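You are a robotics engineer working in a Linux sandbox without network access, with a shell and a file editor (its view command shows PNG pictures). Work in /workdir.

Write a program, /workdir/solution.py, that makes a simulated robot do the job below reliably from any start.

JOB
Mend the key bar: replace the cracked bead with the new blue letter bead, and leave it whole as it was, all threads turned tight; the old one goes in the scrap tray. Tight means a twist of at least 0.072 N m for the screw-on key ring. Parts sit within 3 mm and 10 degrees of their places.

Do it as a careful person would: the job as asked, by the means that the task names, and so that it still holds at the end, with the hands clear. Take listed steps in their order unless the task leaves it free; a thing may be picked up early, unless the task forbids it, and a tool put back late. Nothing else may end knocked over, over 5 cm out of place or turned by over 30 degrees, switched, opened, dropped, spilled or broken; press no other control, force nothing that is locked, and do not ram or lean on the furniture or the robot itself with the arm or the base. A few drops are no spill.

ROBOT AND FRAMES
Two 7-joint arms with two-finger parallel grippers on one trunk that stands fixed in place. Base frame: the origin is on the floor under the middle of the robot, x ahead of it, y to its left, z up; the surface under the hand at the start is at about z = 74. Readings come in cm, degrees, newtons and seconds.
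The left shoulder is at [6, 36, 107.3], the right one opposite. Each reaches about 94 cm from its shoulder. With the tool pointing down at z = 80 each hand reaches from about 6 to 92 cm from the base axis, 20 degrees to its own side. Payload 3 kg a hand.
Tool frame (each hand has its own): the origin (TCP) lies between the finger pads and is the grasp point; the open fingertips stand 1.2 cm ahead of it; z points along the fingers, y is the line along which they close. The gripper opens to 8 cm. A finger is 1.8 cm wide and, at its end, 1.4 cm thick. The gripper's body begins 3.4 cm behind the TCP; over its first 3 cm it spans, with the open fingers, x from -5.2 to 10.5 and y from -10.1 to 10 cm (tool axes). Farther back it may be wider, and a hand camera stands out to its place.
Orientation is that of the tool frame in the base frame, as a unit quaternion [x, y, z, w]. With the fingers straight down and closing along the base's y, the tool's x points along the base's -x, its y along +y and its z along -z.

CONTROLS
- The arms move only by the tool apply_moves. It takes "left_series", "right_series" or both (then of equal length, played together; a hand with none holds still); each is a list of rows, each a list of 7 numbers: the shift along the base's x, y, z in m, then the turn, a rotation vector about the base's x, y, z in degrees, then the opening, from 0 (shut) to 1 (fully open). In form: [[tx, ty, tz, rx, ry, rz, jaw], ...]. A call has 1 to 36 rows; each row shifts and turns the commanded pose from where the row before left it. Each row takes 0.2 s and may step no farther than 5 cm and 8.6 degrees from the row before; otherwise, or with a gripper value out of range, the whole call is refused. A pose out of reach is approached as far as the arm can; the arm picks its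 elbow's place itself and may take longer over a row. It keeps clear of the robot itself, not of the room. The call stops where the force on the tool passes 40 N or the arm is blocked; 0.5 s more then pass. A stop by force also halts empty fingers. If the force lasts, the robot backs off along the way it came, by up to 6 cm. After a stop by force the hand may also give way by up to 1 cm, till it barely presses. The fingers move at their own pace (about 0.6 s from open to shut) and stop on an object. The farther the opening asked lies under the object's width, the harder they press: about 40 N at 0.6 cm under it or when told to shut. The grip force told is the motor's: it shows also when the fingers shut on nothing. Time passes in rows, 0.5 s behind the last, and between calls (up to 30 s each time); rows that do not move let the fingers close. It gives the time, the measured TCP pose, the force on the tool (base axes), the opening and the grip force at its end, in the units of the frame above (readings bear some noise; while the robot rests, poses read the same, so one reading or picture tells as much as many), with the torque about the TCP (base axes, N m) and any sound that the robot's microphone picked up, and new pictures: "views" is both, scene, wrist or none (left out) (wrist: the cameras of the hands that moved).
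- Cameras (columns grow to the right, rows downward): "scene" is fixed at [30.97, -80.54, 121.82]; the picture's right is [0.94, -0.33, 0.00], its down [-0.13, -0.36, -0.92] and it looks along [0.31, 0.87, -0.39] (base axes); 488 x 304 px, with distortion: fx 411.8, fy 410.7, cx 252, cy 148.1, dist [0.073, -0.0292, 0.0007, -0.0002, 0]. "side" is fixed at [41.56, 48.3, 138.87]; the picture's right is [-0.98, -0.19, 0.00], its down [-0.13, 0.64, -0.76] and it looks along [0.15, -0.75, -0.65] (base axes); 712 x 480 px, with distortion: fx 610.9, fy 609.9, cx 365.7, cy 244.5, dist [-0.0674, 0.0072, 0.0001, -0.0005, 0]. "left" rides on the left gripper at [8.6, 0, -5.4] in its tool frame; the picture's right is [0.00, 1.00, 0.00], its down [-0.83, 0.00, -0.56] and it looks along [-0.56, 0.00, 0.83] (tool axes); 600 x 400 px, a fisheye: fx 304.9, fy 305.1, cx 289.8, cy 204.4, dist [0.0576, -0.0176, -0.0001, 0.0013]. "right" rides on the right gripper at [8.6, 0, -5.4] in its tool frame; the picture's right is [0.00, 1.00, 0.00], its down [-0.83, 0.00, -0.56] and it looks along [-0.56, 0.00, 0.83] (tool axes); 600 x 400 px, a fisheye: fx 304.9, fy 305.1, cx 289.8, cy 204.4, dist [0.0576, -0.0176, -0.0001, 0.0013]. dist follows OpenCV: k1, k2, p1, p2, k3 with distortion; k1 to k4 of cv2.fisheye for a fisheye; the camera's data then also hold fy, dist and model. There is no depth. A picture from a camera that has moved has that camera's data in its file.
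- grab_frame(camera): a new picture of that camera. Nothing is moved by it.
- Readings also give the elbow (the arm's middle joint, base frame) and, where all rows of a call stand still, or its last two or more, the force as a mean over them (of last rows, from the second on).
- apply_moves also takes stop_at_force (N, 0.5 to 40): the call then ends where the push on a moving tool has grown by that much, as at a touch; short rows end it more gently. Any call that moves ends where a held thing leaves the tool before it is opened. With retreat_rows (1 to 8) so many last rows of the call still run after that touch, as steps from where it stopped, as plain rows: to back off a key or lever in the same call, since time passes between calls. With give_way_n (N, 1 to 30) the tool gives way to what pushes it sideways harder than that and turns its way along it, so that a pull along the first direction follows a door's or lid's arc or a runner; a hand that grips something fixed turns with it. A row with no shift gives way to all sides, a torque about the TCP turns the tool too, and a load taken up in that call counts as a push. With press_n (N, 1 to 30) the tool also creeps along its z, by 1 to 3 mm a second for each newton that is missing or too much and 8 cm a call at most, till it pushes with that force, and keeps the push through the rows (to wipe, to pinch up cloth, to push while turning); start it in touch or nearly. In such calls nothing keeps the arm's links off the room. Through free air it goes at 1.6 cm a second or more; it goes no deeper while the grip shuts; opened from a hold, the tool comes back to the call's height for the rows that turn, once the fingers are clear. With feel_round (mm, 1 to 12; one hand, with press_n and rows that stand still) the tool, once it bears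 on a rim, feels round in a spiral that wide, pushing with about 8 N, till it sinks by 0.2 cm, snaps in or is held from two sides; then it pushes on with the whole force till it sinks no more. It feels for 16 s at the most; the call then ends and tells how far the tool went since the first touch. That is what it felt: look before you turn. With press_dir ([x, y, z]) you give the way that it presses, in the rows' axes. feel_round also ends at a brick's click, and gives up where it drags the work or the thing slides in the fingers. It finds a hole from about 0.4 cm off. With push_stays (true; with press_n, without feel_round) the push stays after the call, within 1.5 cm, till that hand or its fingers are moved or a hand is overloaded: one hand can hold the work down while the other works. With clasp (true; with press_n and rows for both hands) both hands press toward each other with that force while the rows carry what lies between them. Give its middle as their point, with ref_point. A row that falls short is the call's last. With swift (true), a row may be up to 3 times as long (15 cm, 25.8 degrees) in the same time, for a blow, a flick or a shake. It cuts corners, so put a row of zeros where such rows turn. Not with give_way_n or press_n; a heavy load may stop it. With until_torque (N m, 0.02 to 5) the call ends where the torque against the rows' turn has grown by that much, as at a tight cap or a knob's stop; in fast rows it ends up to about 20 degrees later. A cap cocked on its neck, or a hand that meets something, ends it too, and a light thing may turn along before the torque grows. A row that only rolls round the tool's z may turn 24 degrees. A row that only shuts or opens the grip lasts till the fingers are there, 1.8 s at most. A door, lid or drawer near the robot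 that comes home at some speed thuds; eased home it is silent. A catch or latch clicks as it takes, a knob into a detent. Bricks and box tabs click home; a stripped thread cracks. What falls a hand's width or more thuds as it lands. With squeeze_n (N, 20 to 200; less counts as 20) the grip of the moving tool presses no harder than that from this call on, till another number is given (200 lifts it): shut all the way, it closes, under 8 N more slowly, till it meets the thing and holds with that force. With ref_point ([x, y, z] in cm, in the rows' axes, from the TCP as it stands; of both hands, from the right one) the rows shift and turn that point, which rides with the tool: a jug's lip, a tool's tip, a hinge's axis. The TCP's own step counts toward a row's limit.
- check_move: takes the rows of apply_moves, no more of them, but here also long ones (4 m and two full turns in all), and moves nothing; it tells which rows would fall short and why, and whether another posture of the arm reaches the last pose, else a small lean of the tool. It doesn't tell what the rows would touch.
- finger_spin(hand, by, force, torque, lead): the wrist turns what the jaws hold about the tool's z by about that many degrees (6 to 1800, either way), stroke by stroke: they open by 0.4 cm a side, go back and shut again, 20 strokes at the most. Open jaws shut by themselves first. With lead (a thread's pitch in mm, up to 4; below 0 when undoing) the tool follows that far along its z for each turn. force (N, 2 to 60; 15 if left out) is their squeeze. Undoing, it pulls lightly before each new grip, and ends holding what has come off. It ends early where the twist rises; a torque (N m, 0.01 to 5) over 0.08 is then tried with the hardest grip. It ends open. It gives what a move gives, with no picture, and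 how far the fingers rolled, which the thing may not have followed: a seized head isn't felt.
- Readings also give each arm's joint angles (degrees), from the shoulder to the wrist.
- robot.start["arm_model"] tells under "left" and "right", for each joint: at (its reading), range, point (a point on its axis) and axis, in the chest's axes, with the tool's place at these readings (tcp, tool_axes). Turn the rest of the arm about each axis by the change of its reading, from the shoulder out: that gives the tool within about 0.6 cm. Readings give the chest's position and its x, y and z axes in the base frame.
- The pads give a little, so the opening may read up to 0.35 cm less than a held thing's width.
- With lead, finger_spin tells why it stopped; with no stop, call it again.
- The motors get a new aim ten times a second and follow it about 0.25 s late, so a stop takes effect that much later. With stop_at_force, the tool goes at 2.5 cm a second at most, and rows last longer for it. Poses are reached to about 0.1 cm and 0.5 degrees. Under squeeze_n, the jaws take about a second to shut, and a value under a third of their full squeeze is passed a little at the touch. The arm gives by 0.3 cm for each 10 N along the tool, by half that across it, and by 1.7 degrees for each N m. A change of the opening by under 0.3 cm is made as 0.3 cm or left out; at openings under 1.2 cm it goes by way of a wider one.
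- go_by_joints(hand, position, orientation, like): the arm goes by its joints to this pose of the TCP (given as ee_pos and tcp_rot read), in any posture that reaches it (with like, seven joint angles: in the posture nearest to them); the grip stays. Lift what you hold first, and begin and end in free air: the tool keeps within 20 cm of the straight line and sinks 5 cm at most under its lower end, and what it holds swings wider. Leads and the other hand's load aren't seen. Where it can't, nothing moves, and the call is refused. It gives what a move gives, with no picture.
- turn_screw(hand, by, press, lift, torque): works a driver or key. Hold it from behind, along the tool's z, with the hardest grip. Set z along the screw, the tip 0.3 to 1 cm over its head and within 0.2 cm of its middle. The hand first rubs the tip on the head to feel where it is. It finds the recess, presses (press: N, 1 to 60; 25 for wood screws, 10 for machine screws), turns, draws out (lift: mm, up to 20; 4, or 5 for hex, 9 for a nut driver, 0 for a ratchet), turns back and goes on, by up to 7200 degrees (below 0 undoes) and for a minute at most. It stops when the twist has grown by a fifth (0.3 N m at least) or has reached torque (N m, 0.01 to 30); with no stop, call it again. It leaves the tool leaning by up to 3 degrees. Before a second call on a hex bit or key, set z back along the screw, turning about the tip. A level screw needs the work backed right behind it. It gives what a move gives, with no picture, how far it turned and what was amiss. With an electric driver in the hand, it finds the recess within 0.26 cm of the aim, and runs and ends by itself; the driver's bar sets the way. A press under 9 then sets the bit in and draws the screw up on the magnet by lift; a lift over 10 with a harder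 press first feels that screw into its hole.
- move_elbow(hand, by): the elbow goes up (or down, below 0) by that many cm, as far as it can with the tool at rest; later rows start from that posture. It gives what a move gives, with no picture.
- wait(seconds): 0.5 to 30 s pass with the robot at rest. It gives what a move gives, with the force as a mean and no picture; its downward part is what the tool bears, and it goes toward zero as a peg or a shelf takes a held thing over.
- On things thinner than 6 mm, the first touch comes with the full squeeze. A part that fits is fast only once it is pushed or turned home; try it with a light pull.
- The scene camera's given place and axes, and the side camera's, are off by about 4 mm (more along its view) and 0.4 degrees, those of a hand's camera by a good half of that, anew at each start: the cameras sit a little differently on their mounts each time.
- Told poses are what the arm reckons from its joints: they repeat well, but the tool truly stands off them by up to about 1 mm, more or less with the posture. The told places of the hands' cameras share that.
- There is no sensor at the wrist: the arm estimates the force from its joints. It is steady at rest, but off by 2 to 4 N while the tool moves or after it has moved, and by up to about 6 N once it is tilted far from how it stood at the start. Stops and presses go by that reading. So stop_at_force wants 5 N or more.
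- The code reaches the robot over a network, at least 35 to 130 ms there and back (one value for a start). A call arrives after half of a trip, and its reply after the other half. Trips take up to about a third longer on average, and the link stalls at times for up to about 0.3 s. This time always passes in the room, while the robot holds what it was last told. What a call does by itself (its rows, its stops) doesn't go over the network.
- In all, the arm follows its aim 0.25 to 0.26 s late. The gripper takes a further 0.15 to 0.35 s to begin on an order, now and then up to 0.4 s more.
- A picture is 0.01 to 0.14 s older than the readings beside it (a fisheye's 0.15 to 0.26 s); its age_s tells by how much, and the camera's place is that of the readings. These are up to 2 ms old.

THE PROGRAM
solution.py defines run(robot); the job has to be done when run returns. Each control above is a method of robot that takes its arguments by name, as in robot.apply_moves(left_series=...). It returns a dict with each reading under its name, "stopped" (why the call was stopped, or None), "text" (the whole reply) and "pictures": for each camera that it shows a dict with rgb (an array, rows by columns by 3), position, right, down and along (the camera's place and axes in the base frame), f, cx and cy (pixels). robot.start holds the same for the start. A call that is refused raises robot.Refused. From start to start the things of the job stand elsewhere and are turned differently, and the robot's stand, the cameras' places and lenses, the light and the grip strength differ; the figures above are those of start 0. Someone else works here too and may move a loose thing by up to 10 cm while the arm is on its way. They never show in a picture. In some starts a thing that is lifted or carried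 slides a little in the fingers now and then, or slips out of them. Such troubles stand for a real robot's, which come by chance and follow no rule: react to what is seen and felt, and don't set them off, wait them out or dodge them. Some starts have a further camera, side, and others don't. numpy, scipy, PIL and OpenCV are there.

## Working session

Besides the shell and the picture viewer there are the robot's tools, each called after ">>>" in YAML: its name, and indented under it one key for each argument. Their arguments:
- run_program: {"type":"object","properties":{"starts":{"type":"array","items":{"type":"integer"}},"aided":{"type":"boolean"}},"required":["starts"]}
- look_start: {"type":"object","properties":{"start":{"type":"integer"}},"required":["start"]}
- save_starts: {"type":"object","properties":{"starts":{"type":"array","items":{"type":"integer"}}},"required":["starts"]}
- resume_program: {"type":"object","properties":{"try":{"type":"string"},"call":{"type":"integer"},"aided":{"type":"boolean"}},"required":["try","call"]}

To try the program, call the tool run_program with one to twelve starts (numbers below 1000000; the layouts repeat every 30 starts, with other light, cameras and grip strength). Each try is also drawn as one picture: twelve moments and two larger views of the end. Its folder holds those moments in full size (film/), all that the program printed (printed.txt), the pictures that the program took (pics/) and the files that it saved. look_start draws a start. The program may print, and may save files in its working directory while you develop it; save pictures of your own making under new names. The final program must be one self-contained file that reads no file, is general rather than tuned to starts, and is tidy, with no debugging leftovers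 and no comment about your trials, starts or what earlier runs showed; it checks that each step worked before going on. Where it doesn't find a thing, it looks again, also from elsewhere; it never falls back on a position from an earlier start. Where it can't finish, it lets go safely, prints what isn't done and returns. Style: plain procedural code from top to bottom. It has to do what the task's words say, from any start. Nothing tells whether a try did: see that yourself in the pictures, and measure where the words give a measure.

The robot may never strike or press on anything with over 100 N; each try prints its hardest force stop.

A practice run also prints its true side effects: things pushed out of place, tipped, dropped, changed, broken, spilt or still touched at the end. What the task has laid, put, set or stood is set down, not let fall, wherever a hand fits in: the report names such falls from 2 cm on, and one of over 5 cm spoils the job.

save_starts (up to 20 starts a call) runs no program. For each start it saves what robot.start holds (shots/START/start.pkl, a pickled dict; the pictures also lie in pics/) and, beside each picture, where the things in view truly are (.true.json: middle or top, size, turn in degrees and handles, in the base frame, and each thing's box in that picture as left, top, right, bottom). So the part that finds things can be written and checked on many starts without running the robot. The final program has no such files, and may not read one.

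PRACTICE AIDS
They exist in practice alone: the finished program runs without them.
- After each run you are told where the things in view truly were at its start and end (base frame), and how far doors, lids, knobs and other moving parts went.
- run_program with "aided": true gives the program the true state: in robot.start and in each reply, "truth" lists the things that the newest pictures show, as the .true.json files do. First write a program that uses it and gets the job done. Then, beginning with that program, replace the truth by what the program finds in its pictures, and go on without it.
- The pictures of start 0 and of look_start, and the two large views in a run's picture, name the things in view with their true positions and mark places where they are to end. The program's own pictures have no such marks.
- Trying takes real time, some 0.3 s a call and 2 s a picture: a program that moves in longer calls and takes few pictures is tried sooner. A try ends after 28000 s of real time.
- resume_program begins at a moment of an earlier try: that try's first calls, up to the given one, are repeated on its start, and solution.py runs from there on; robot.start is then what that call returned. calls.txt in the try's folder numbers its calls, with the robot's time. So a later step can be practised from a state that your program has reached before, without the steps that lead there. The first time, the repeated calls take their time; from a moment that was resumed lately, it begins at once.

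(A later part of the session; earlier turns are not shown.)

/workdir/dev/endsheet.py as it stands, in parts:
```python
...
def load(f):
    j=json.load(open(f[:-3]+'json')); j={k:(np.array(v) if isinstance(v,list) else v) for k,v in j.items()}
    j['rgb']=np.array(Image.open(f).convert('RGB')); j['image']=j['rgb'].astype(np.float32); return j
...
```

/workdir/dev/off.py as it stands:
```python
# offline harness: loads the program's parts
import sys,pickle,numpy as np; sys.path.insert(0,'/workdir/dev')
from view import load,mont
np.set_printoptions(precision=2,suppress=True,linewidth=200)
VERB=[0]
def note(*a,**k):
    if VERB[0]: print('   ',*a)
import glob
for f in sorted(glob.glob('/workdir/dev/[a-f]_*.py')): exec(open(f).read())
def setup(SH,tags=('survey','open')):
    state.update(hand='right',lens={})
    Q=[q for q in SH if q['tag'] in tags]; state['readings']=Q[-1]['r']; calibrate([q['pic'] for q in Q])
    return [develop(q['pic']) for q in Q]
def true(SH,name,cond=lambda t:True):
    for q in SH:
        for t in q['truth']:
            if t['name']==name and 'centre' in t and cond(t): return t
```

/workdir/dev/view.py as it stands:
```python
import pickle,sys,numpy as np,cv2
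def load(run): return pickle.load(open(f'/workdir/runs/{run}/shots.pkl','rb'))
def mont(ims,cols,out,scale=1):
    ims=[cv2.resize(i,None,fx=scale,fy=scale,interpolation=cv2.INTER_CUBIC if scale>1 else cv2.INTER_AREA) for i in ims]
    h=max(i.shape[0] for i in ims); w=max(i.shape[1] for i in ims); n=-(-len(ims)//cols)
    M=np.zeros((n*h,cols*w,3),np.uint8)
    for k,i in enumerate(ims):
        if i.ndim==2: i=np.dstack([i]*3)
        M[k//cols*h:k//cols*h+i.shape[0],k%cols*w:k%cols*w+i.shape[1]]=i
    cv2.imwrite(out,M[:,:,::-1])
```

```bash
cd /workdir; cat dev/f_job.py; cat dev/endsheet.py dev/wb2.py
```

```text
# ---------------------------------------------------------------- the bar

def find_things():
    """Finds the bar, the card behind it, the tray and the new bead, before anything is taken apart."""
    views = []
    for shift in (0, 14, -14):
        views += survey(0, shift)
        stars = sightings(views, 'star over red', SEAT['star'] + 0.4)
        rods = [ring for ring in sightings(views, 'ring', SEAT['ring'] + 1.3)
                if any(apart(ring, star) < 2.2 for star in stars)]
        if not rods:
            continue
        state.update(rod=rods[0], views=views)
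        state['card'] = find_card(views)
        state['tray'] = find_tray(views, state['rod'] + (0, 3), 32)
        beads = [bead for bead in sightings(views, 'new', TABLE + 1.1)
                 if before_card(bead) > -0.5 and apart(bead, rods[0]) < 48]
        note('things', rods, state['card'], beads, everything=1)  #DEV
        if beads and state['tray'] is not None:
            beads.sort(key=lambda bead: apart(bead, rods[0]) < 6)
            state['loose']['new'] = np.array([*beads[0], TABLE, 90])
            state['others'] = [place for kind in ('ring', 'star', 'red') for place in sightings(views, kind, TABLE + 1.3)
                               if apart(place, beads[0]) > 2 and apart(place, rods[0]) > 6]
            return
    raise RuntimeError('the bar, the tray or the new bead is not to be seen')


def on_bar(kind):
    """The pose of this part if it is the top one on the bar, else None. Notes how it looked at first."""
    go(gap=OPEN[kind])
    pics = look_round(state['rod'], OVER_RING if kind == 'ring' else OVER_ROD, 90)
    guess = (*state['rod'], SEAT[kind], state['home'].get(kind, 90))
    misfit, pose = fit(pics, kind, guess, (0.9, 0.4, 0.2) if kind == 'ring' else (0.4, 0.15))
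    if misfit > 4.5 or abs(pose[2] - SEAT[kind]) > 0.7:
        return None
    if kind == 'ring':
        state['rod'] = pose[:2]
        centre_on(pics, pose[2] + 0.3, pose[2] + 0.9, 1.45)
        state['stack'] = np.array([lower_cubes(pics), star_under(pics, pose)])
        state['home'].setdefault('stack', state['stack'])
        note('stack', state['stack'])  #DEV
    else:
        centre_on(pics, SEAT[kind] + 1.7, ROD_TOP - 0.1, 0.32)
    if kind not in state['home']:
        state['home'][kind] = pose[3]
        if kind in CUBES:
            state['letter']['red' if kind == 'red' else 'new'] = learn_letter(pics, pose)
    return pose


def grip_on_bar(kind, yaw, z):
    """Comes down round the top part on the bar and shuts the jaws. Tells whether they hold it; if not they open."""
    xy = state['rod'] - square_hold(kind)[1] * heading(yaw + 90)
    go(xy=xy, yaw=yaw, gap=OPEN[kind])
    settle(xy)
    if lower(z):
        go(gap=0)
    note('gripped', kind, reading('finger_gap'), reading('grip_force'), tcp(), held=kind)  #DEV
    if not holds(kind):
        go(gap=OPEN[kind])
    return holds(kind)


def regrip_cap(z):
    """Shuts the jaws on the ring's cap, pads along the hoop; looks anew if need be. Tells whether they hold it."""
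    go(gap=0)
    for _ in range(3):
        if holds('ring'):
            break
        ring = on_bar('ring')
        if ring is not None:
            grip_on_bar('ring', ring[3], z)
    return holds('ring')


def bar_follows():
    """Lifts the gripped ring a little, in two steps, and tells whether the beads rose with it. If so, sets the bar back.

    A bar that merely springs upright seems to rise a bit, so the second step is judged against the first."""
    across, heights, start = np.arange(-0.55, 0.56, 0.05), np.arange(SEAT['new'] - 2.5, SEAT['red'] + 0.2, 0.05), aim()[2]
    before, enough = side_view(look(), across, heights, 0.7)[0], 0.42
    for lift in (0.6, 1.2):
        go(z=start + lift, step=0.2)
        if not holds('ring'):
            return False
        pic = look()
        risen = min(np.arange(-0.1, lift + 0.3, 0.05),
                    key=lambda up: np.abs(side_view(pic, across, heights + up, 0.7)[0] - before).mean())
        note('lift test', round(risen, 2), lift, reading('finger_gap'), held='ring')  #DEV
        if risen > enough:
            lower(start, step=0.2)
            return True
        enough = risen + 0.22
    return False


def unscrew_ring():
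    """Undoes the gripped ring by half turns till it lifts off the bar or is lost."""
    for _ in range(20):
        state['undone'] = min(state['undone'] + (180 - aim()[3]) / 360 * PITCH, THREAD_START - SEAT['ring'])
        go(yaw=180)
        if state['undone'] > 0.7 * (THREAD_START - SEAT['ring']) and not bar_follows():
            note('off after', _ * 180)  #DEV
            return
        go(gap=OPEN['ring'])
        go(z=SEAT['ring'] + GRIP_HEIGHT['ring'] + state['undone'])
        go(yaw=0)
        if not regrip_cap(aim()[2]):
            return
    raise RuntimeError('the key ring does not come off')


def take_off(kind):
    """Takes the top part off the bar and puts it down: the cracked bead in the tray, any other on the table."""
    for _ in range(6):
        pose = on_bar(kind)
        if pose is None and kind in state['loose']:
            locate(kind)
            return
        z = SEAT[kind] + GRIP_HEIGHT[kind] + state['undone'] * (kind == 'ring')
        if pose is None or not grip_on_bar(kind, pose[3], z):
            continue
        state['loose'][kind], state['stack top'] = np.array([*state['rod'], TABLE, 90]), SEAT[kind]
        if kind == 'ring':
            unscrew_ring()
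        if holds(kind):
            state['held'] = kind
            go(z=OVER_ROD, step=0.7)
            if lay_in_tray() if kind == 'cracked' else park(kind):
                return
    raise RuntimeError(f'the {NAME[kind]} could not be taken off the bar')


def aims_at_rod(kind, yaw):
    """Brings the held part over the rod, again and again a little aside; yields the part's offset in the jaws."""
    travel(state['rod'], LOW, yaw)
    aside, z = square_hold(kind)[1] + jaw_middle(), ROD_TOP + GRIP_HEIGHT[kind] + 1.0
    for along, across in SEARCH:
        if not carries(kind) or not holds(kind):
            return
        target = state['rod'] + along * heading(yaw) + (across - aside) * heading(yaw + 90)
        go(z=max(aim()[2], z))
        go(xy=target, z=z, yaw=yaw)
        settle(target)
        note('aim', kind, along, across, tcp(), held=kind)  #DEV
        yield aside


def straighten(kind):
    """Tells whether the bead sits on the bar, and turns it back if it is twisted."""
    for attempt in range(3):
        pose = on_bar(kind)
        if pose is None:
            return False
        if abs(pose[3] - state['home'][kind]) < 4.5 and pose[2] < SEAT[kind] + 0.35:
            break
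        if attempt < 2 and grip_on_bar(kind, pose[3], pose[2] + GRIP_HEIGHT[kind]):
            go(z=aim()[2] + 0.2)
            go(yaw=state['home'][kind])
            lower(SEAT[kind] + GRIP_HEIGHT[kind], step=0.15)
    return True


def thread_bead(kind):
    """Puts a bead on the rod, down on the one below and turned as it was."""
    entry, seat = ROD_TOP + GRIP_HEIGHT[kind], SEAT[kind] + GRIP_HEIGHT[kind]
    for _ in range(6):
        fetch(kind)
        for _ in aims_at_rod(kind, state['home'][kind]):
            lower(entry - 0.6, step=0.15)
            note('entry', round(tcp()[2] - entry, 2), reading('wrist_force'), held=kind)  #DEV
            if tcp()[2] < entry - 0.45 and carries(kind):
                if lower(seat + 0.7):
                    lower(seat, step=0.15)
                note('seat', round(tcp()[2] - seat, 2), reading('wrist_force'), held=kind)  #DEV
                let_lie(kind)
                break
        if carries(kind):
            park(kind)
        elif apart(state['loose'][kind], state['rod']) < 5 and straighten(kind):
            del state['loose'][kind]
            state['stack top'] = SEAT[kind] + 1.4
            return
    raise RuntimeError(f'the {NAME[kind]} could not be threaded')


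def start_thread():
    """Sets the held ring on the rod and turns it with a light push. Tells whether the thread has caught."""
    first = nearest(state['home']['ring'] + TIGHTENING_TURN, 180, 110)
    last = max(first - 180, bearing(state['rod']) - 95)
    for aside in aims_at_rod('ring', first):
        lower(THREAD_START + GRIP_HEIGHT['ring'] - 0.3, step=0.1)
        note('entry', round(tcp()[2] - ROD_TOP - GRIP_HEIGHT['ring'], 2), reading('wrist_force'), held='ring')  #DEV
        go(z=tcp()[2] - 0.15)
        go(xy=aim()[:2] + aside * (heading(first + 90) - heading(last + 90)), z=aim()[2] - PITCH / 2, yaw=last)
        note('turned', round(tcp()[2] - ROD_TOP - GRIP_HEIGHT['ring'], 2), reading('wrist_force'), held='ring')  #DEV
        go(z=tcp()[2])
        if not holds('ring') or bar_follows() or not holds('ring'):
            state['held'] = None
            return True
    return False


def tighten_ring():
    """Screws the ring down by half turns till the twist has twice in a row reached its measure. Tells whether it did."""
    hand, firm, z = state['hand'], 0, SEAT['ring'] + GRIP_HEIGHT['ring'] + 0.1
    for _ in range(30):
        if aim()[3] < 25:
            go(gap=OPEN['ring'])
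            go(xy=state['rod'], z=z, lean=0)
            go(yaw=aim()[3] + 180)
        if not regrip_cap(z):
            return False
        reply = state['robot'].finger_spin(hand=hand, by=max(min(aim()[3], 180), 6), force=30, torque=TIGHT,
                                           lead=10 * PITCH)
        state['readings'].update(reply)
        take_aim_from_readings()
        state['gap'][hand] = reading('finger_gap')
        note('spin', aim(), reply['stopped'], reply['text'].split('\n')[-3:], held='ring')  #DEV
        firm = firm + 1 if 'twist' in (reply['stopped'] or '') else 0
        if firm == 2:
            return True
    return False


def ring_is_home():
    """Tells whether the tight ring sits down on the beads. If it is short of its old heading, turns it on."""
    for tries_left in (2, 1, 0):
        ring = on_bar('ring')
        if ring is None or ring[2] > SEAT['ring'] + 0.3:
            return False
        short = (ring[3] - state['home']['ring'] + SOCKET_PLAY) % 180
        if not tries_left or not 5 < short < 55:
            return True
        if grip_on_bar('ring', ring[3], SEAT['ring'] + GRIP_HEIGHT['ring'] + 0.1):
            go(yaw=ring[3] - short - 2)
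            note('turned on', round(short), held='ring')  #DEV


def screw_ring_on():
    for _ in range(5):
        fetch('ring')
        if start_thread() and tighten_ring() and ring_is_home():
            del state['loose']['ring']
            return
        if not park('ring'):
            take_off('ring')
    raise RuntimeError('the key ring does not turn tight')


def pinch(kind, z, yaws):
    """Grips the beads at height z from the side, at the first of these yaws, and turns them to each of the others.

    Tells whether they lay flat on the pads."""
    def beside(yaw, back=0.0):
        return pose_for(np.array([*(state['rod'] - back * heading(yaw)), z]), yaw, -60, square_hold(kind) - 0.35 * UP)

    for turns in (np.array(yaws), np.array(yaws) - PERIOD[kind]):
        outside, way = beside(turns[0], 4), [beside(yaw) for yaw in turns]
        if all(within_reach(pose) and arm_agrees(pose) for pose in (beside(min(turns)), beside(max(turns)), outside)):
            go(xy=outside[:2], yaw=outside[3], lean=outside[4], gap=4.5)
            if lower(outside[2], step=1.0) and not follow(way[:1], 1.0):
                go(gap=0)
                yaws_now('shut')  #DEV
                follow(way)
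                yaws_now('step')  #DEV
            square = holds(kind)
            note('pinch', kind, *turns[[0, -1]], reading('finger_gap'))  #DEV
            go(gap=4.5)
            go(xy=beside(aim()[3], 4)[:2], step=1.0)
            rise()
            return square
    return False


def square_up():
    """The beads spin freely, and the ring may have jolted them: turns them back in line. Tells whether they are.

    The shutting jaws turn the two upper cubes alone, to where the lower ones stand. A slow turn takes those along,
    and the bar within its play, so it goes to both ends of that play and then to the middle.
    The star takes all the others part of the way along, so it is turned too far."""
    middle, start = state['home']['stack'][0], state['stack'][0] - state['home']['stack'][0]
    for tries_left in (5, 4, 3, 2, 1, 0):
        square = pinch('red', SEAT['red'], middle + np.array([start, -SOCKET_PLAY, SOCKET_PLAY, 0]))
        if on_bar('ring') is None:
            return False
        cubes, star = state['stack'] - state['home']['stack']
        star, start = nearest(star, PERIOD['star'], 0), 1.3 * cubes
        if abs(cubes) < 5 and abs(star) < 6 or not tries_left:
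            return square and max(abs(cubes), abs(star)) < 10
        if abs(cubes) < 5:
            start = -math.copysign(2.5 * SOCKET_PLAY, star)
            pinch('star', SEAT['star'] + 0.4, middle + np.array([star, 0.8 * start]))


# ---------------------------------------------------------------- the job

def begin(robot):
    start = robot.start
    state.update(robot=robot, readings=dict(start), aim={}, turn={}, gap={}, lens={}, shoulder={}, roll_range={},
                 loose={}, home={}, letter={}, stood=set(), held=None, undone=0.0)
    state['stack top'] = ROD_TOP
    for hand in ('right', 'left'):
        arm = start['arm_model'][hand]
        state['hand'], state['gap'][hand] = hand, 8.0
        state['shoulder'][hand] = np.add(arm['point'][1], start['chest position'])
        state['roll_range'][hand] = arm['range'][6]
        take_aim_from_readings()


def mend(todo):
    """Does the steps in order and strikes each off the list when it is done."""
    rest()
    state['hand'] = 'right'
    find_things()
    for kind in ('ring', 'star', 'red', 'cracked'):
        take_off(kind)
    todo.pop(0)
    see_to_scrap()
    todo.pop(0)
    beads = ('new', 'red', 'star')
    state['home'].update(dict.fromkeys(beads, np.median([state['home'][kind] for kind in ('cracked', 'red', 'star')])))
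    centre_on(look_round(state['rod'], OVER_ROD, 90), SEAT['new'] + 2.0, ROD_TOP - 0.1, 0.32)
    for kind in beads:
        thread_bead(kind)
        todo.pop(0)
    screw_ring_on()
    todo.pop(0)
    if square_up():
        todo.pop(0)


def let_go():
    """Puts down whatever is held and takes the hand away."""
    if state['held']:
        park(state['held'])
    go(gap=max(state['gap'][state['hand']], OPEN['ring']))
    rest()


def run(robot):
    todo = ['take the cracked bead off', 'lay it in the scrap tray', 'thread the new bead', 'put the red bead back',
            'put the star bead back', 'screw the key ring on tight', 'turn the beads in line']
    begin(robot)
    try:
        mend(todo)
    except Exception as trouble:
        import traceback; note(traceback.format_exc())  #DEV
        print(f'Stopped: {trouble}.')
    try:
        let_go()
    except Exception as trouble:
        print(f'The hand is not clear: {trouble}.')
    print('Not done: ' + '; '.join(todo) + '.' if todo else 'The key bar is mended.')
import sys,glob,json,numpy as np,cv2
sys.path.insert(0,'/workdir')
from PIL import Image, ImageDraw
import final_candidate_2 as S
def load(f):
    j=json.load(open(f[:-3]+'json')); j={k:(np.array(v) if isinstance(v,list) else v) for k,v in j.items()}
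    j['rgb']=np.array(Image.open(f).convert('RGB')); j['image']=j['rgb'].astype(np.float32); return j
cols=[]
for d in sorted(glob.glob(f'runs/{sys.argv[1]}_start*')):
    fs=sorted(glob.glob(d+'/pics/*_right.png'),key=lambda f:int(f.split('/')[-1].split('_')[0]))
    last=[load(f) for f in fs[-2:]]
    tcp=lambda p: p['position']
    # the rod lies under the TCP of the last two pictures
    rod=np.mean([p['position'][:2]+8.6*np.array([-p['right'][1],p['right'][0]])*s for p in last for s in [np.sign(np.array([-p['right'][1],p['right'][0]])@p['along'][:2])]],axis=0)
    S.state['rod']=rod
    first=[p for p in map(load,fs[:16]) if p['position'][2]<101][:2]
    strips=[S.side_view(p,np.arange(-1.5,1.5,.035),np.arange(90.8,76.5,-.035),.7)[0] for p in (first[0],*last)]
    im=Image.fromarray(np.hstack(strips).clip(0,255).astype(np.uint8)); ImageDraw.Draw(im).text((2,2),d[9:],fill=(0,0,0)); cols.append(np.pad(np.array(im),((0,4),(0,6),(0,0))))
while len(cols)%6: cols.append(cols[0]*0)
Image.fromarray(np.vstack([np.hstack(cols[i:i+6]) for i in range(0,len(cols),6)])).save('v/end.png')
exec(open('/workdir/dev/tp.py').read())
def surveys():
  for d in sorted(glob.glob('/workdir/runs/0*_start*')):
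    if not os.path.exists(d+'/log.txt') or not os.path.exists(d+'/calls.txt'): continue
    L=[l for l in open(d+'/log.txt') if ' lens ' in l]
    if not L: continue
    files=sorted(f for f in glob.glob(d+'/pics/*.json') if 'true' not in f and not os.path.basename(f).startswith('000'))
    for hand in ('right','left'):
        fs=[f for f in files if f.endswith(hand+'.json')][:4]
        if len(fs)<4: continue
        P=[]
        for f in fs:
            p=json.load(open(f)); p={k:np.array(v) if isinstance(v,list) else v for k,v in p.items()}
            P.append(p)
        if min(p['position'][2] for p in P)<112: continue
        for p,f in zip(P,fs): p['rgb']=cv2.imread(f[:-4]+'png')[:,:,::-1].copy()
        yield os.path.basename(d),hand,P
def shift(tint,pixels,middle,radii):
    for radius in radii:
        table=(np.linalg.norm(tint-middle,axis=1)<radius)&(pixels[:,1]>50); middle=np.median(tint[table],axis=0)
    return middle,np.median(pixels[table,1]),table.mean()

seen=set(); R=[]
for run,hand,P in surveys():
    key=(run.split('start')[1],hand)
    if key in seen: continue
    seen.add(key)
    pixels=np.vstack([cv2.blur(p['rgb'],(5,5))[10:270:4,100:500:4].reshape(-1,3) for p in P])+1.0
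    tint=pixels[:,[0,2]]/pixels[:,1:2]
    old=shift(tint,pixels,np.array([1.03,1.15]),(0.12,0.08,0.05,0.03,0.03))
    lit=tint[pixels[:,1]>50]; s=lit.sum(axis=1)
    lo,hi=np.percentile(s,[80,90]); seed=np.median(lit[(s>=lo)&(s<=hi)],axis=0)
    new=shift(tint,pixels,seed,(0.05,0.03,0.03))
    t=np.linalg.norm(lit-new[0],axis=1)<.05
    above=((s>new[0].sum()+.04)&~t).mean()
    R.append([*(seed-new[0]),t.mean(),above,hand=='left'])
    if np.abs(old[0]-new[0]).max()>.008: print(run,hand,old[0].round(3),old[1],new[0].round(3),new[1],seed.round(3))
A=np.array(R)
for B in (A[A[:,4]==0],A[A[:,4]==1]): print(len(B),B.min(0).round(3),B.max(0).round(3),B.mean(0).round(3))
```

```bash
cd /workdir; cat dev/tp.py dev/traydata.py; python3 - <<'E'
import glob
from PIL import Image
fs=sorted(glob.glob('runs/068_start426/pics/2*_left.png'))[:9]
W=Image.new('RGB',(1800,1200))
for i,f in enumerate(fs): W.paste(Image.open(f),((i%3)*600,(i//3)*400))
W.save('v/l426.png'); print(fs)
E
```

```text
# try-picture helpers
exec(open('/workdir/dev/off.py').read())
import json,re,os
def tpics(run,hand='right'):
    L=[l for l in open(f'/workdir/runs/{run}/log.txt') if ' lens ' in l]
    n=[float(x) for x in re.findall(r'-?\d+\.?\d*',L[0 if hand=='right' else -1].split('lens')[1])]
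    state.update(hand=hand,lens={hand:(1/np.array(n[:3]),np.array(n[3:6]))})
    P={}
    for f in sorted(glob.glob(f'/workdir/runs/{run}/pics/*_{hand}.json')):
        p=json.load(open(f)); p={k:np.array(v) if isinstance(v,list) else v for k,v in p.items()}
        p['rgb']=cv2.imread(f[:-4]+'png')[:,:,::-1]
        P[int(os.path.basename(f).split('_')[0])]=p
    return P
def crop(p,pt,r=40,s=4,kind=None,pose=None):
    d=develop(p); c=project(d,pt).astype(int)
    im=np.pad(d['image'],((r+200,)*2,(r+200,)*2,(0,0)))[c[1]+200:c[1]+200+2*r,c[0]+200:c[0]+200+2*r]
    im=cv2.resize(im,None,fx=s,fy=s,interpolation=cv2.INTER_CUBIC)
    o=np.clip(im*150,0,255).astype(np.uint8)
    if kind:
        cs,_=cv2.findContours(coloured(im,kind),cv2.RETR_LIST,cv2.CHAIN_APPROX_NONE); cv2.drawContours(o,cs,-1,(0,255,0),1)
        if pose is not None:
            h=cv2.convexHull(((project(d,shape_at(kind,np.array(pose,float)))-c+r+.5)*s-.5).astype(np.int32)); cv2.polylines(o,[h],True,(255,255,0),1)
    return o
def callpics(run):
    """call number -> raw picture; sets the right lens"""
    d=f'/workdir/runs/{run}'; tpics(run)
    grabs=[int(l.split()[0]) for l in open(d+'/calls.txt') if 'grab_frame' in l]
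    files=sorted(f for f in glob.glob(d+'/pics/*.json') if 'true' not in f and not os.path.basename(f).startswith('000'))
    def get(call,n=1):
        out=[]
        for g,f in [(g,f) for g,f in zip(grabs,files) if g<=call][-n:]:
            p=json.load(open(f)); p={k:np.array(v) if isinstance(v,list) else v for k,v in p.items()}
            p['rgb']=cv2.imread(f[:-4]+'png')[:,:,::-1]; out.append(p)
        return out
    return get
exec(open('/workdir/dev/tp.py').read())
def true_thing(n,name):
    for f in glob.glob(f'/workdir/shots/{n%30}/pics/*.true.json'):
        for t in json.load(open(f))['things']:
            if t['name']==name: return t
def build():
  D=[]
  for d in sorted(sum((glob.glob(f'/workdir/runs/{p}_start*') for p in ('012','015','023','037','041','044')),[])):
    run=os.path.basename(d); n=int(run.split('start')[1])
    if not os.path.exists(d+'/log.txt'): continue
    L=open(d+'/log.txt').read().split('\n')
    if not any(' lens ' in l for l in L): continue
    grabs=[int(l.split()[0]) for l in open(d+'/calls.txt') if 'grab_frame' in l]
    files=sorted(f for f in glob.glob(d+'/pics/*.json') if 'true' not in f and not os.path.basename(f).startswith('000'))
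    if len(files)!=len(grabs): print('count',run,len(files),len(grabs))
    F=dict(zip(grabs,files)); lens=[]
    for l in L:
        if ' lens ' in l:
            v=[float(x) for x in re.findall(r'-?\d+\.?\d*',l.split('lens')[1])]; lens.append((1/np.array(v[:3]),np.array(v[3:6])))
        m=re.match(r'\d+ #(\d+) tray',l)
        if not m: continue
        fs=[F[g] for g in grabs if g<=int(m[1]) and g in F][-4:]
        high=json.load(open(fs[-1]))['position'][2]>110
        if not high: fs=fs[-1:]
        hand='left' if 'left' in fs[-1] else 'right'
        t=true_thing(n,'scrap tray'); b=true_thing(n,'bead bar') or true_thing(n,'star bead') or true_thing(n,'screw-on key ring') or print('nobar',n) or {'centre':t['top']}
        D.append(dict(run=run,call=int(m[1]),files=fs,lens=lens[-1] if hand=='left' else lens[0],tray=np.array([*t['top'],t['yaw']]),rod=np.array(b['centre'][:2]),old=l))
  return D
def load_case(c):
    state.update(hand='right',lens={'right':c['lens']},rod=c['rod']); V=[]
    for f in c['files']:
        p=json.load(open(f)); p={k:np.array(v) if isinstance(v,list) else v for k,v in p.items()}
        p['rgb']=cv2.imread(f[:-4]+'png')[:,:,::-1]; V.append(develop(p))
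    return V
if not os.path.exists('/workdir/dev/tray.pkl'): pickle.dump(build(),open('/workdir/dev/tray.pkl','wb'))
D=pickle.load(open('/workdir/dev/tray.pkl','rb'))
['runs/068_start426/pics/227_left.png', 'runs/068_start426/pics/229_left.png', 'runs/068_start426/pics/231_left.png', 'runs/068_start426/pics/234_left.png', 'runs/068_start426/pics/238_left.png', 'runs/068_start426/pics/240_left.png', 'runs/068_start426/pics/242_left.png', 'runs/068_start426/pics/244_left.png', 'runs/068_start426/pics/247_left.png']
```

View /workdir/v/l426.png

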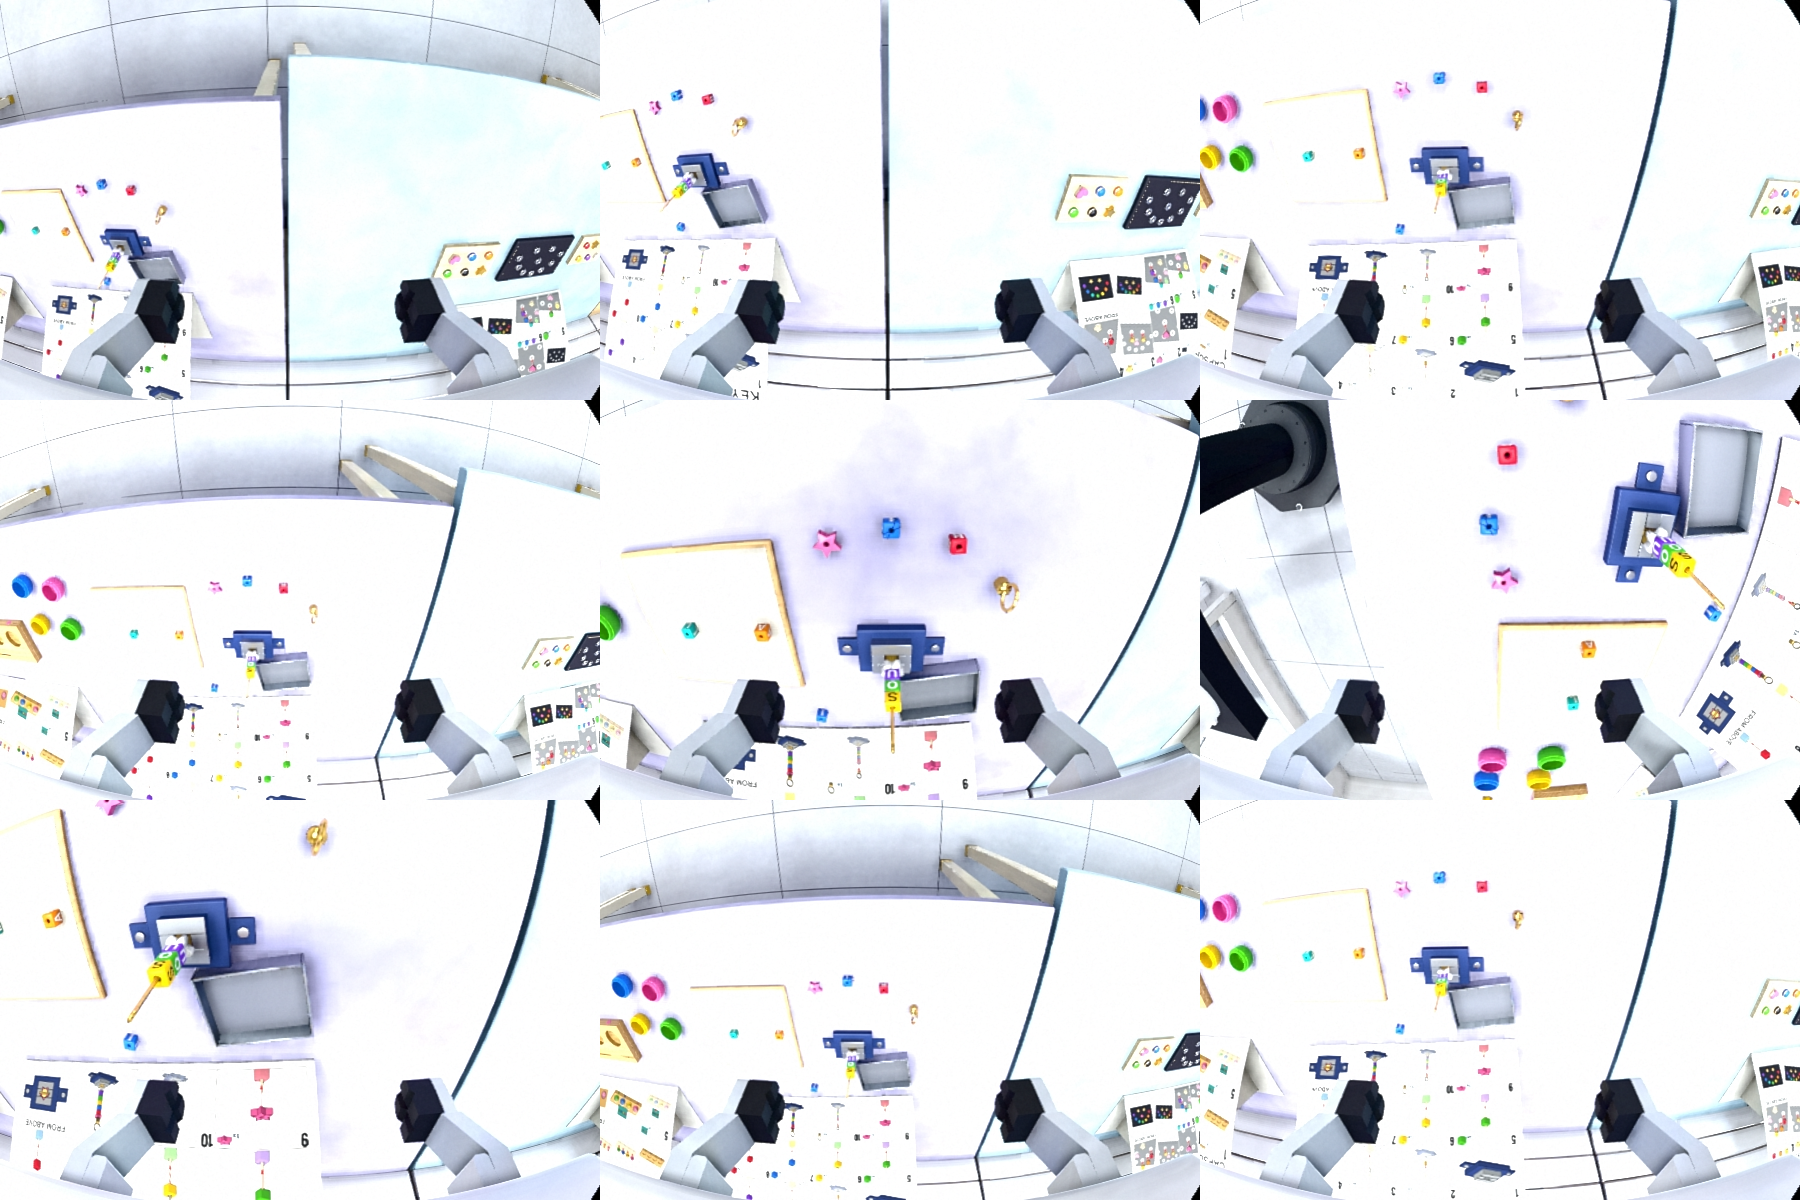

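```bash
cd /workdir; cat dev/off.py; cat > dev/clip.py <<'E'
import glob,json,os,cv2,numpy as np
seen={}
for d in sorted(glob.glob('/workdir/runs/0*_start*')):
    n=int(d.split('start')[1])
    for hand in ('right','left'):
        if (n,hand) in seen: continue
        fs=[f for f in sorted(glob.glob(d+f'/pics/*_{hand}.json')) if 'true' not in f and not os.path.basename(f).startswith('000')][:4]
        if len(fs)<4 or min(json.load(open(f))['position'][2] for f in fs)<112: continue
        px=np.vstack([cv2.imread(f[:-4]+'png')[10:270:4,100:500:4,::-1].reshape(-1,3) for f in fs])
        seen[n,hand]=(os.path.basename(d),np.median(px,axis=0),(px>=252).mean(axis=0))
import pickle; pickle.dump(seen,open('/workdir/dev/clip.pkl','wb'))
for hand in ('right','left'):
    S=sorted([(v[1][1],v) for k,v in seen.items() if k[1]==hand],key=lambda t:-t[0])
    print(hand,len(S),'green median pct',np.percentile([s[0] for s in S],[0,5,25,50,75,95,100]))
    for s in S[:14]+S[-3:]: print('  ',s[1][0],s[1][1],s[1][2].round(2))
E
python3 dev/clip.py; python3 - <<'E'
from PIL import Image
import glob
W=Image.new('RGB',(1800,800))
for i,f in enumerate(['000_left','000_right','003_right','000_scene','000_side','008_right']): W.paste(Image.open(f'/workdir/runs/068_start426/pics/{f}.png').resize((600,400)),((i%3)*600,(i//3)*400))
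W.save('/workdir/v/l426b.png')
E
```

```text
# offline harness: loads the program's parts
import sys,pickle,numpy as np; sys.path.insert(0,'/workdir/dev')
from view import load,mont
np.set_printoptions(precision=2,suppress=True,linewidth=200)
VERB=[0]
def note(*a,**k):
    if VERB[0]: print('   ',*a)
import glob
for f in sorted(glob.glob('/workdir/dev/[a-f]_*.py')): exec(open(f).read())
def setup(SH,tags=('survey','open')):
    state.update(hand='right',lens={})
    Q=[q for q in SH if q['tag'] in tags]; state['readings']=Q[-1]['r']; calibrate([q['pic'] for q in Q])
    return [develop(q['pic']) for q in Q]
def true(SH,name,cond=lambda t:True):
    for q in SH:
        for t in q['truth']:
            if t['name']==name and 'centre' in t and cond(t): return t
right 156 green median pct [129.   142.75 157.75 168.   178.25 193.25 209.  ]
   058_start345 [204. 209. 240.] [0.04 0.04 0.27]
   058_start314 [213. 207. 233.] [0.05 0.03 0.17]
   023_start2 [206. 205. 238.] [0.04 0.05 0.3 ]
   068_start433 [203.  202.  220.5] [0.02 0.02 0.07]
   010_start77 [205. 201. 224.] [0.06 0.05 0.06]
   067_start417 [200. 200. 220.] [0.03 0.02 0.  ]
   048_start136 [195. 199. 234.] [0.02 0.02 0.22]
   053_start158 [199. 194. 204.] [0.07 0.05 0.01]
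   010_start63 [208. 193. 200.] [0.01 0.   0.  ]
   045_start96 [196. 193. 212.] [0.   0.   0.01]
   058_start327 [194. 193. 218.] [0.   0.   0.01]
   067_start412 [200. 193. 210.] [0.05 0.04 0.02]
   066_start410 [195. 192. 219.] [0.   0.   0.01]
   067_start416 [200.  191.5 210. ] [0.07 0.02 0.  ]
   067_start419 [143. 137. 157.] [0. 0. 0.]
   066_start409 [135. 133. 151.] [0. 0. 0.]
   048_start137 [140. 129. 142.] [0. 0. 0.]
left 29 green median pct [128.  140.6 159.  171.  185.  204.8 255. ]
   068_start426 [254. 255. 255.] [0.67 0.79 0.83]
   041_start11 [202. 206. 225.] [0.01 0.06 0.11]
   045_start96 [191. 203. 225.] [0.   0.   0.06]
   068_start431 [171. 191. 227.] [0.   0.   0.16]
   040_start36 [183. 190. 223.] [0.   0.   0.01]
   045_start93 [190. 189. 212.] [0. 0. 0.]
   062_start396 [178. 189. 206.] [0. 0. 0.]
   062_start366 [180. 185. 196.] [0. 0. 0.]
   062_start363 [177. 182. 210.] [0.   0.   0.02]
   068_start434 [169. 182. 219.] [0. 0. 0.]
   066_start401 [183. 181. 193.] [0. 0. 0.]
   062_start393 [176. 179. 199.] [0. 0. 0.]
   058_start311 [179. 176. 191.] [0. 0. 0.]
   062_start341 [165. 172. 193.] [0. 0. 0.]
   048_start126 [145. 146. 165.] [0. 0. 0.]
   053_start161 [131. 137. 153.] [0. 0. 0.]
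   062_start374 [126. 128. 145.] [0. 0. 0.]
```

View /workdir/v/l426b.png

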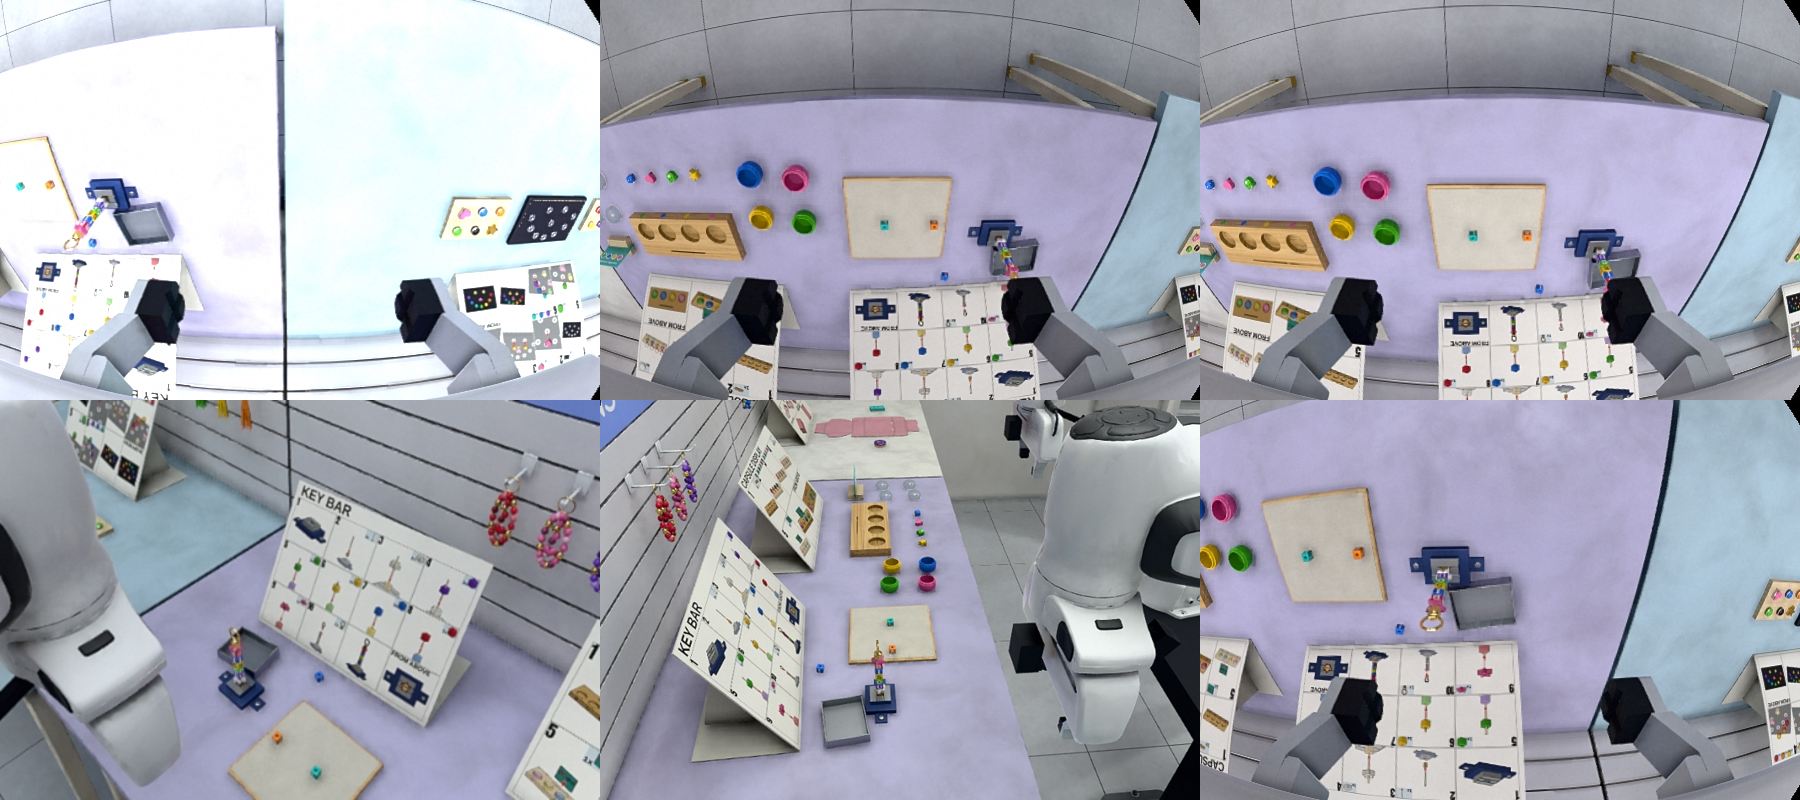

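```bash
cd /workdir; cat > dev/clip2.py <<'E'
import glob,json,os,cv2,numpy as np,re
seen={}
for d in sorted(glob.glob('/workdir/runs/0*_start*')+glob.glob('/workdir/shots/*')):
    m=re.search(r'(\d+)$',d)
    if not m: continue
    n=int(m[1])
    for hand in ('right','left'):
        f=d+f'/pics/000_{hand}.png'
        if (n,hand) in seen or not os.path.exists(f): continue
        px=cv2.imread(f)[10:270:4,100:500:4,::-1].reshape(-1,3)
        seen[n,hand]=(os.path.basename(d),n%30,np.median(px,axis=0),(px>=252).mean(axis=0),np.array(json.load(open(f[:-3]+'json'))['position']).round())
for hand in ('right','left'):
    S=sorted([(v[2][1],v) for k,v in seen.items() if k[1]==hand],key=lambda t:-t[0])
    print(hand,len(S),'green median pct',np.percentile([s[0] for s in S],[0,5,25,50,75,95,100]))
    for s in S[:14]+S[-3:]: print('  ',s[1][0],s[1][1],s[1][2],s[1][3].round(2),s[1][4])
E
python3 dev/clip2.py; ls shots | wc -l; cat runs/068_start426/pics/000_left.json
```

```text
right 216 green median pct [126.   138.75 153.   165.   175.   195.25 213.  ]
   068_start433 13 [216. 213. 237.] [0.04 0.04 0.15] [ 51. -27. 118.]
   009_start2 2 [212. 210. 246.] [0.02 0.02 0.37] [ 43. -22. 119.]
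   053_start158 8 [215. 204. 213.] [0.03 0.   0.05] [ 34. -31. 111.]
   068_start429 9 [205. 204. 222.] [0.01 0.01 0.  ] [ 50. -31. 117.]
   28 28 [207. 203. 232.] [0.05 0.04 0.07] [ 39. -44. 119.]
   058_start314 14 [208. 202. 225.] [0.03 0.   0.05] [ 39. -21. 115.]
   010_start77 17 [207. 199. 228.] [0.   0.   0.02] [ 36. -28. 116.]
   058_start345 15 [199. 197. 231.] [0.02 0.02 0.04] [ 39. -32. 120.]
   037_start34 4 [199. 196. 228.] [0.   0.   0.02] [ 54. -19. 118.]
   048_start128 8 [191. 196. 229.] [0.01 0.03 0.07] [ 38. -28. 120.]
   27 27 [209. 196. 206.] [0. 0. 0.] [ 41. -26. 120.]
   010_start66 6 [198. 195. 234.] [0.   0.   0.18] [ 44. -31. 116.]
   045_start118 28 [208. 194. 214.] [0. 0. 0.] [ 38. -35. 112.]
   058_start327 27 [201. 194. 213.] [0. 0. 0.] [ 37. -36. 121.]
   058_start319 19 [138. 128. 136.] [0. 0. 0.] [ 49. -33. 116.]
   067_start423 3 [130. 128. 134.] [0. 0. 0.] [ 38. -30. 114.]
   003_start0 0 [131. 126. 138.] [0. 0. 0.] [ 37. -35. 111.]
left 216 green median pct [116.   146.5  161.75 175.   185.   205.25 255.  ]
   068_start426 6 [247. 255. 255.] [0.4  0.85 0.88] [ 51.  27. 117.]
   006_start1 1 [240. 251. 255.] [0.2  0.49 0.84] [ 47.   2. 113.]
   037_start33 3 [209. 223. 248.] [0.01 0.   0.4 ] [ 50.  26. 111.]
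   326 26 [195. 214. 249.] [0.02 0.02 0.39] [ 42.  12. 114.]
   010_start84 24 [191. 213. 253.] [0.   0.01 0.56] [ 45.  21. 118.]
   012_start11 11 [212. 213. 237.] [0.   0.16 0.27] [ 46.  15. 116.]
   015_start12 12 [200. 212. 239.] [0.   0.   0.21] [ 25.   4. 117.]
   067_start422 2 [209. 212. 227.] [0.07 0.06 0.  ] [ 54.  17. 117.]
   045_start96 6 [192. 209. 231.] [0.   0.   0.02] [ 48.  22. 120.]
   048_start128 8 [197. 209. 238.] [0.01 0.01 0.22] [ 32.   6. 114.]
   351 21 [212. 209. 218.] [0.06 0.05 0.  ] [ 44.  17. 120.]
   067_start413 23 [206. 204. 217.] [0.06 0.05 0.  ] [ 52.  -0. 114.]
   066_start402 12 [206. 202. 230.] [0.   0.   0.08] [ 25.   5. 118.]
   015_start18 18 [189. 201. 223.] [0. 0. 0.] [ 49.  29. 113.]
   044_start48 18 [128. 132. 159.] [0. 0. 0.] [ 49.  21. 110.]
   062_start374 14 [118. 126. 142.] [0. 0. 0.] [ 52.  24. 117.]
   053_start155 5 [109. 116. 140.] [0. 0. 0.] [ 43.  11. 120.]
90
{"position": [51.49, 26.61, 117.32], "right": [-0.0016, 1.0, 0.0004], "down": [0.8269, 0.0011, 0.5624], "along": [0.5624, 0.0013, -0.8269], "f": 304.9, "cx": 289.8, "cy": 204.4, "fy": 305.1, "dist": [0.0576, -0.0176, -0.0001, 0.0013], "model": "fisheye", "age_s": 0.199}
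```

```bash
cd /workdir; sed -e "s/('right','left')/('scene','side')/g" -e "s/\[10:270:4,100:500:4,::-1\]/[::4,::4,::-1]/" -e "s/S\[:14\]/S[:6]/" dev/clip2.py > dev/clip3.py; python3 dev/clip3.py; python3 - <<'E'
from PIL import Image
import glob
W=Image.new('RGB',(1800,400))
for i,f in enumerate(['006_start1/pics/000_left','006_start1/pics/000_right','037_start33/pics/000_left']): W.paste(Image.open(f'/workdir/runs/{f}.png').resize((600,400)),((i%3)*600,(i//3)*400))
W.save('/workdir/v/l426b.png')
E
ls -d runs/*_start1 shots/1
```

```text
scene 216 green median pct [108.   141.75 154.   165.   175.   190.25 216.  ]
   006_start13 13 [211.  216.  230.5] [0.16 0.21 0.31] [ 47. -71. 119.]
   068_start427 7 [207. 203. 210.] [0.18 0.15 0.11] [ 60. -78. 148.]
   350 20 [205. 199. 216.] [0.11 0.01 0.  ] [ 43. -11. 173.]
   015_start18 18 [215. 196. 203.] [0.13 0.01 0.01] [ 30. -69. 110.]
   058_start345 15 [184. 194. 220.] [0.05 0.06 0.07] [ 62. -63. 151.]
   067_start422 2 [197. 194. 204.] [0.13 0.11 0.01] [ 47.  59. 141.]
   058_start319 19 [139. 132. 130.] [0. 0. 0.] [ -8. -83. 154.]
   044_start39 9 [134. 128. 134.] [0. 0. 0.] [ 52. -52. 154.]
   053_start161 11 [106. 108. 115.] [0. 0. 0.] [ 46. -66. 147.]
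side 216 green median pct [ 51.   138.   151.   160.   170.   186.25 254.  ]
   354 24 [254. 254. 254.] [0.63 0.62 0.61] [ 81. -66. 140.]
   037_start33 3 [209. 212. 236.] [0.16 0.15 0.26] [ 44. -11. 173.]
   303 3 [198. 196. 206.] [0.09 0.02 0.  ] [ 54. -68. 147.]
   343 13 [209. 194. 189.] [0.12 0.07 0.01] [ 56.  74. 137.]
   015_start12 12 [183. 193. 198.] [0. 0. 0.] [ 90. -57. 158.]
   331 1 [195. 193. 197.] [0.07 0.04 0.03] [ 41. -80. 187.]
   353 23 [136. 133. 146.] [0. 0. 0.] [ 61.  45. 147.]
   048_start123 3 [135. 130. 137.] [0. 0. 0.] [ 89.  61. 146.]
   302 2 [54. 51. 54.] [0. 0. 0.] [ 73.  47. 156.]
runs/006_start1
runs/008_start1
runs/023_start1
shots/1
```

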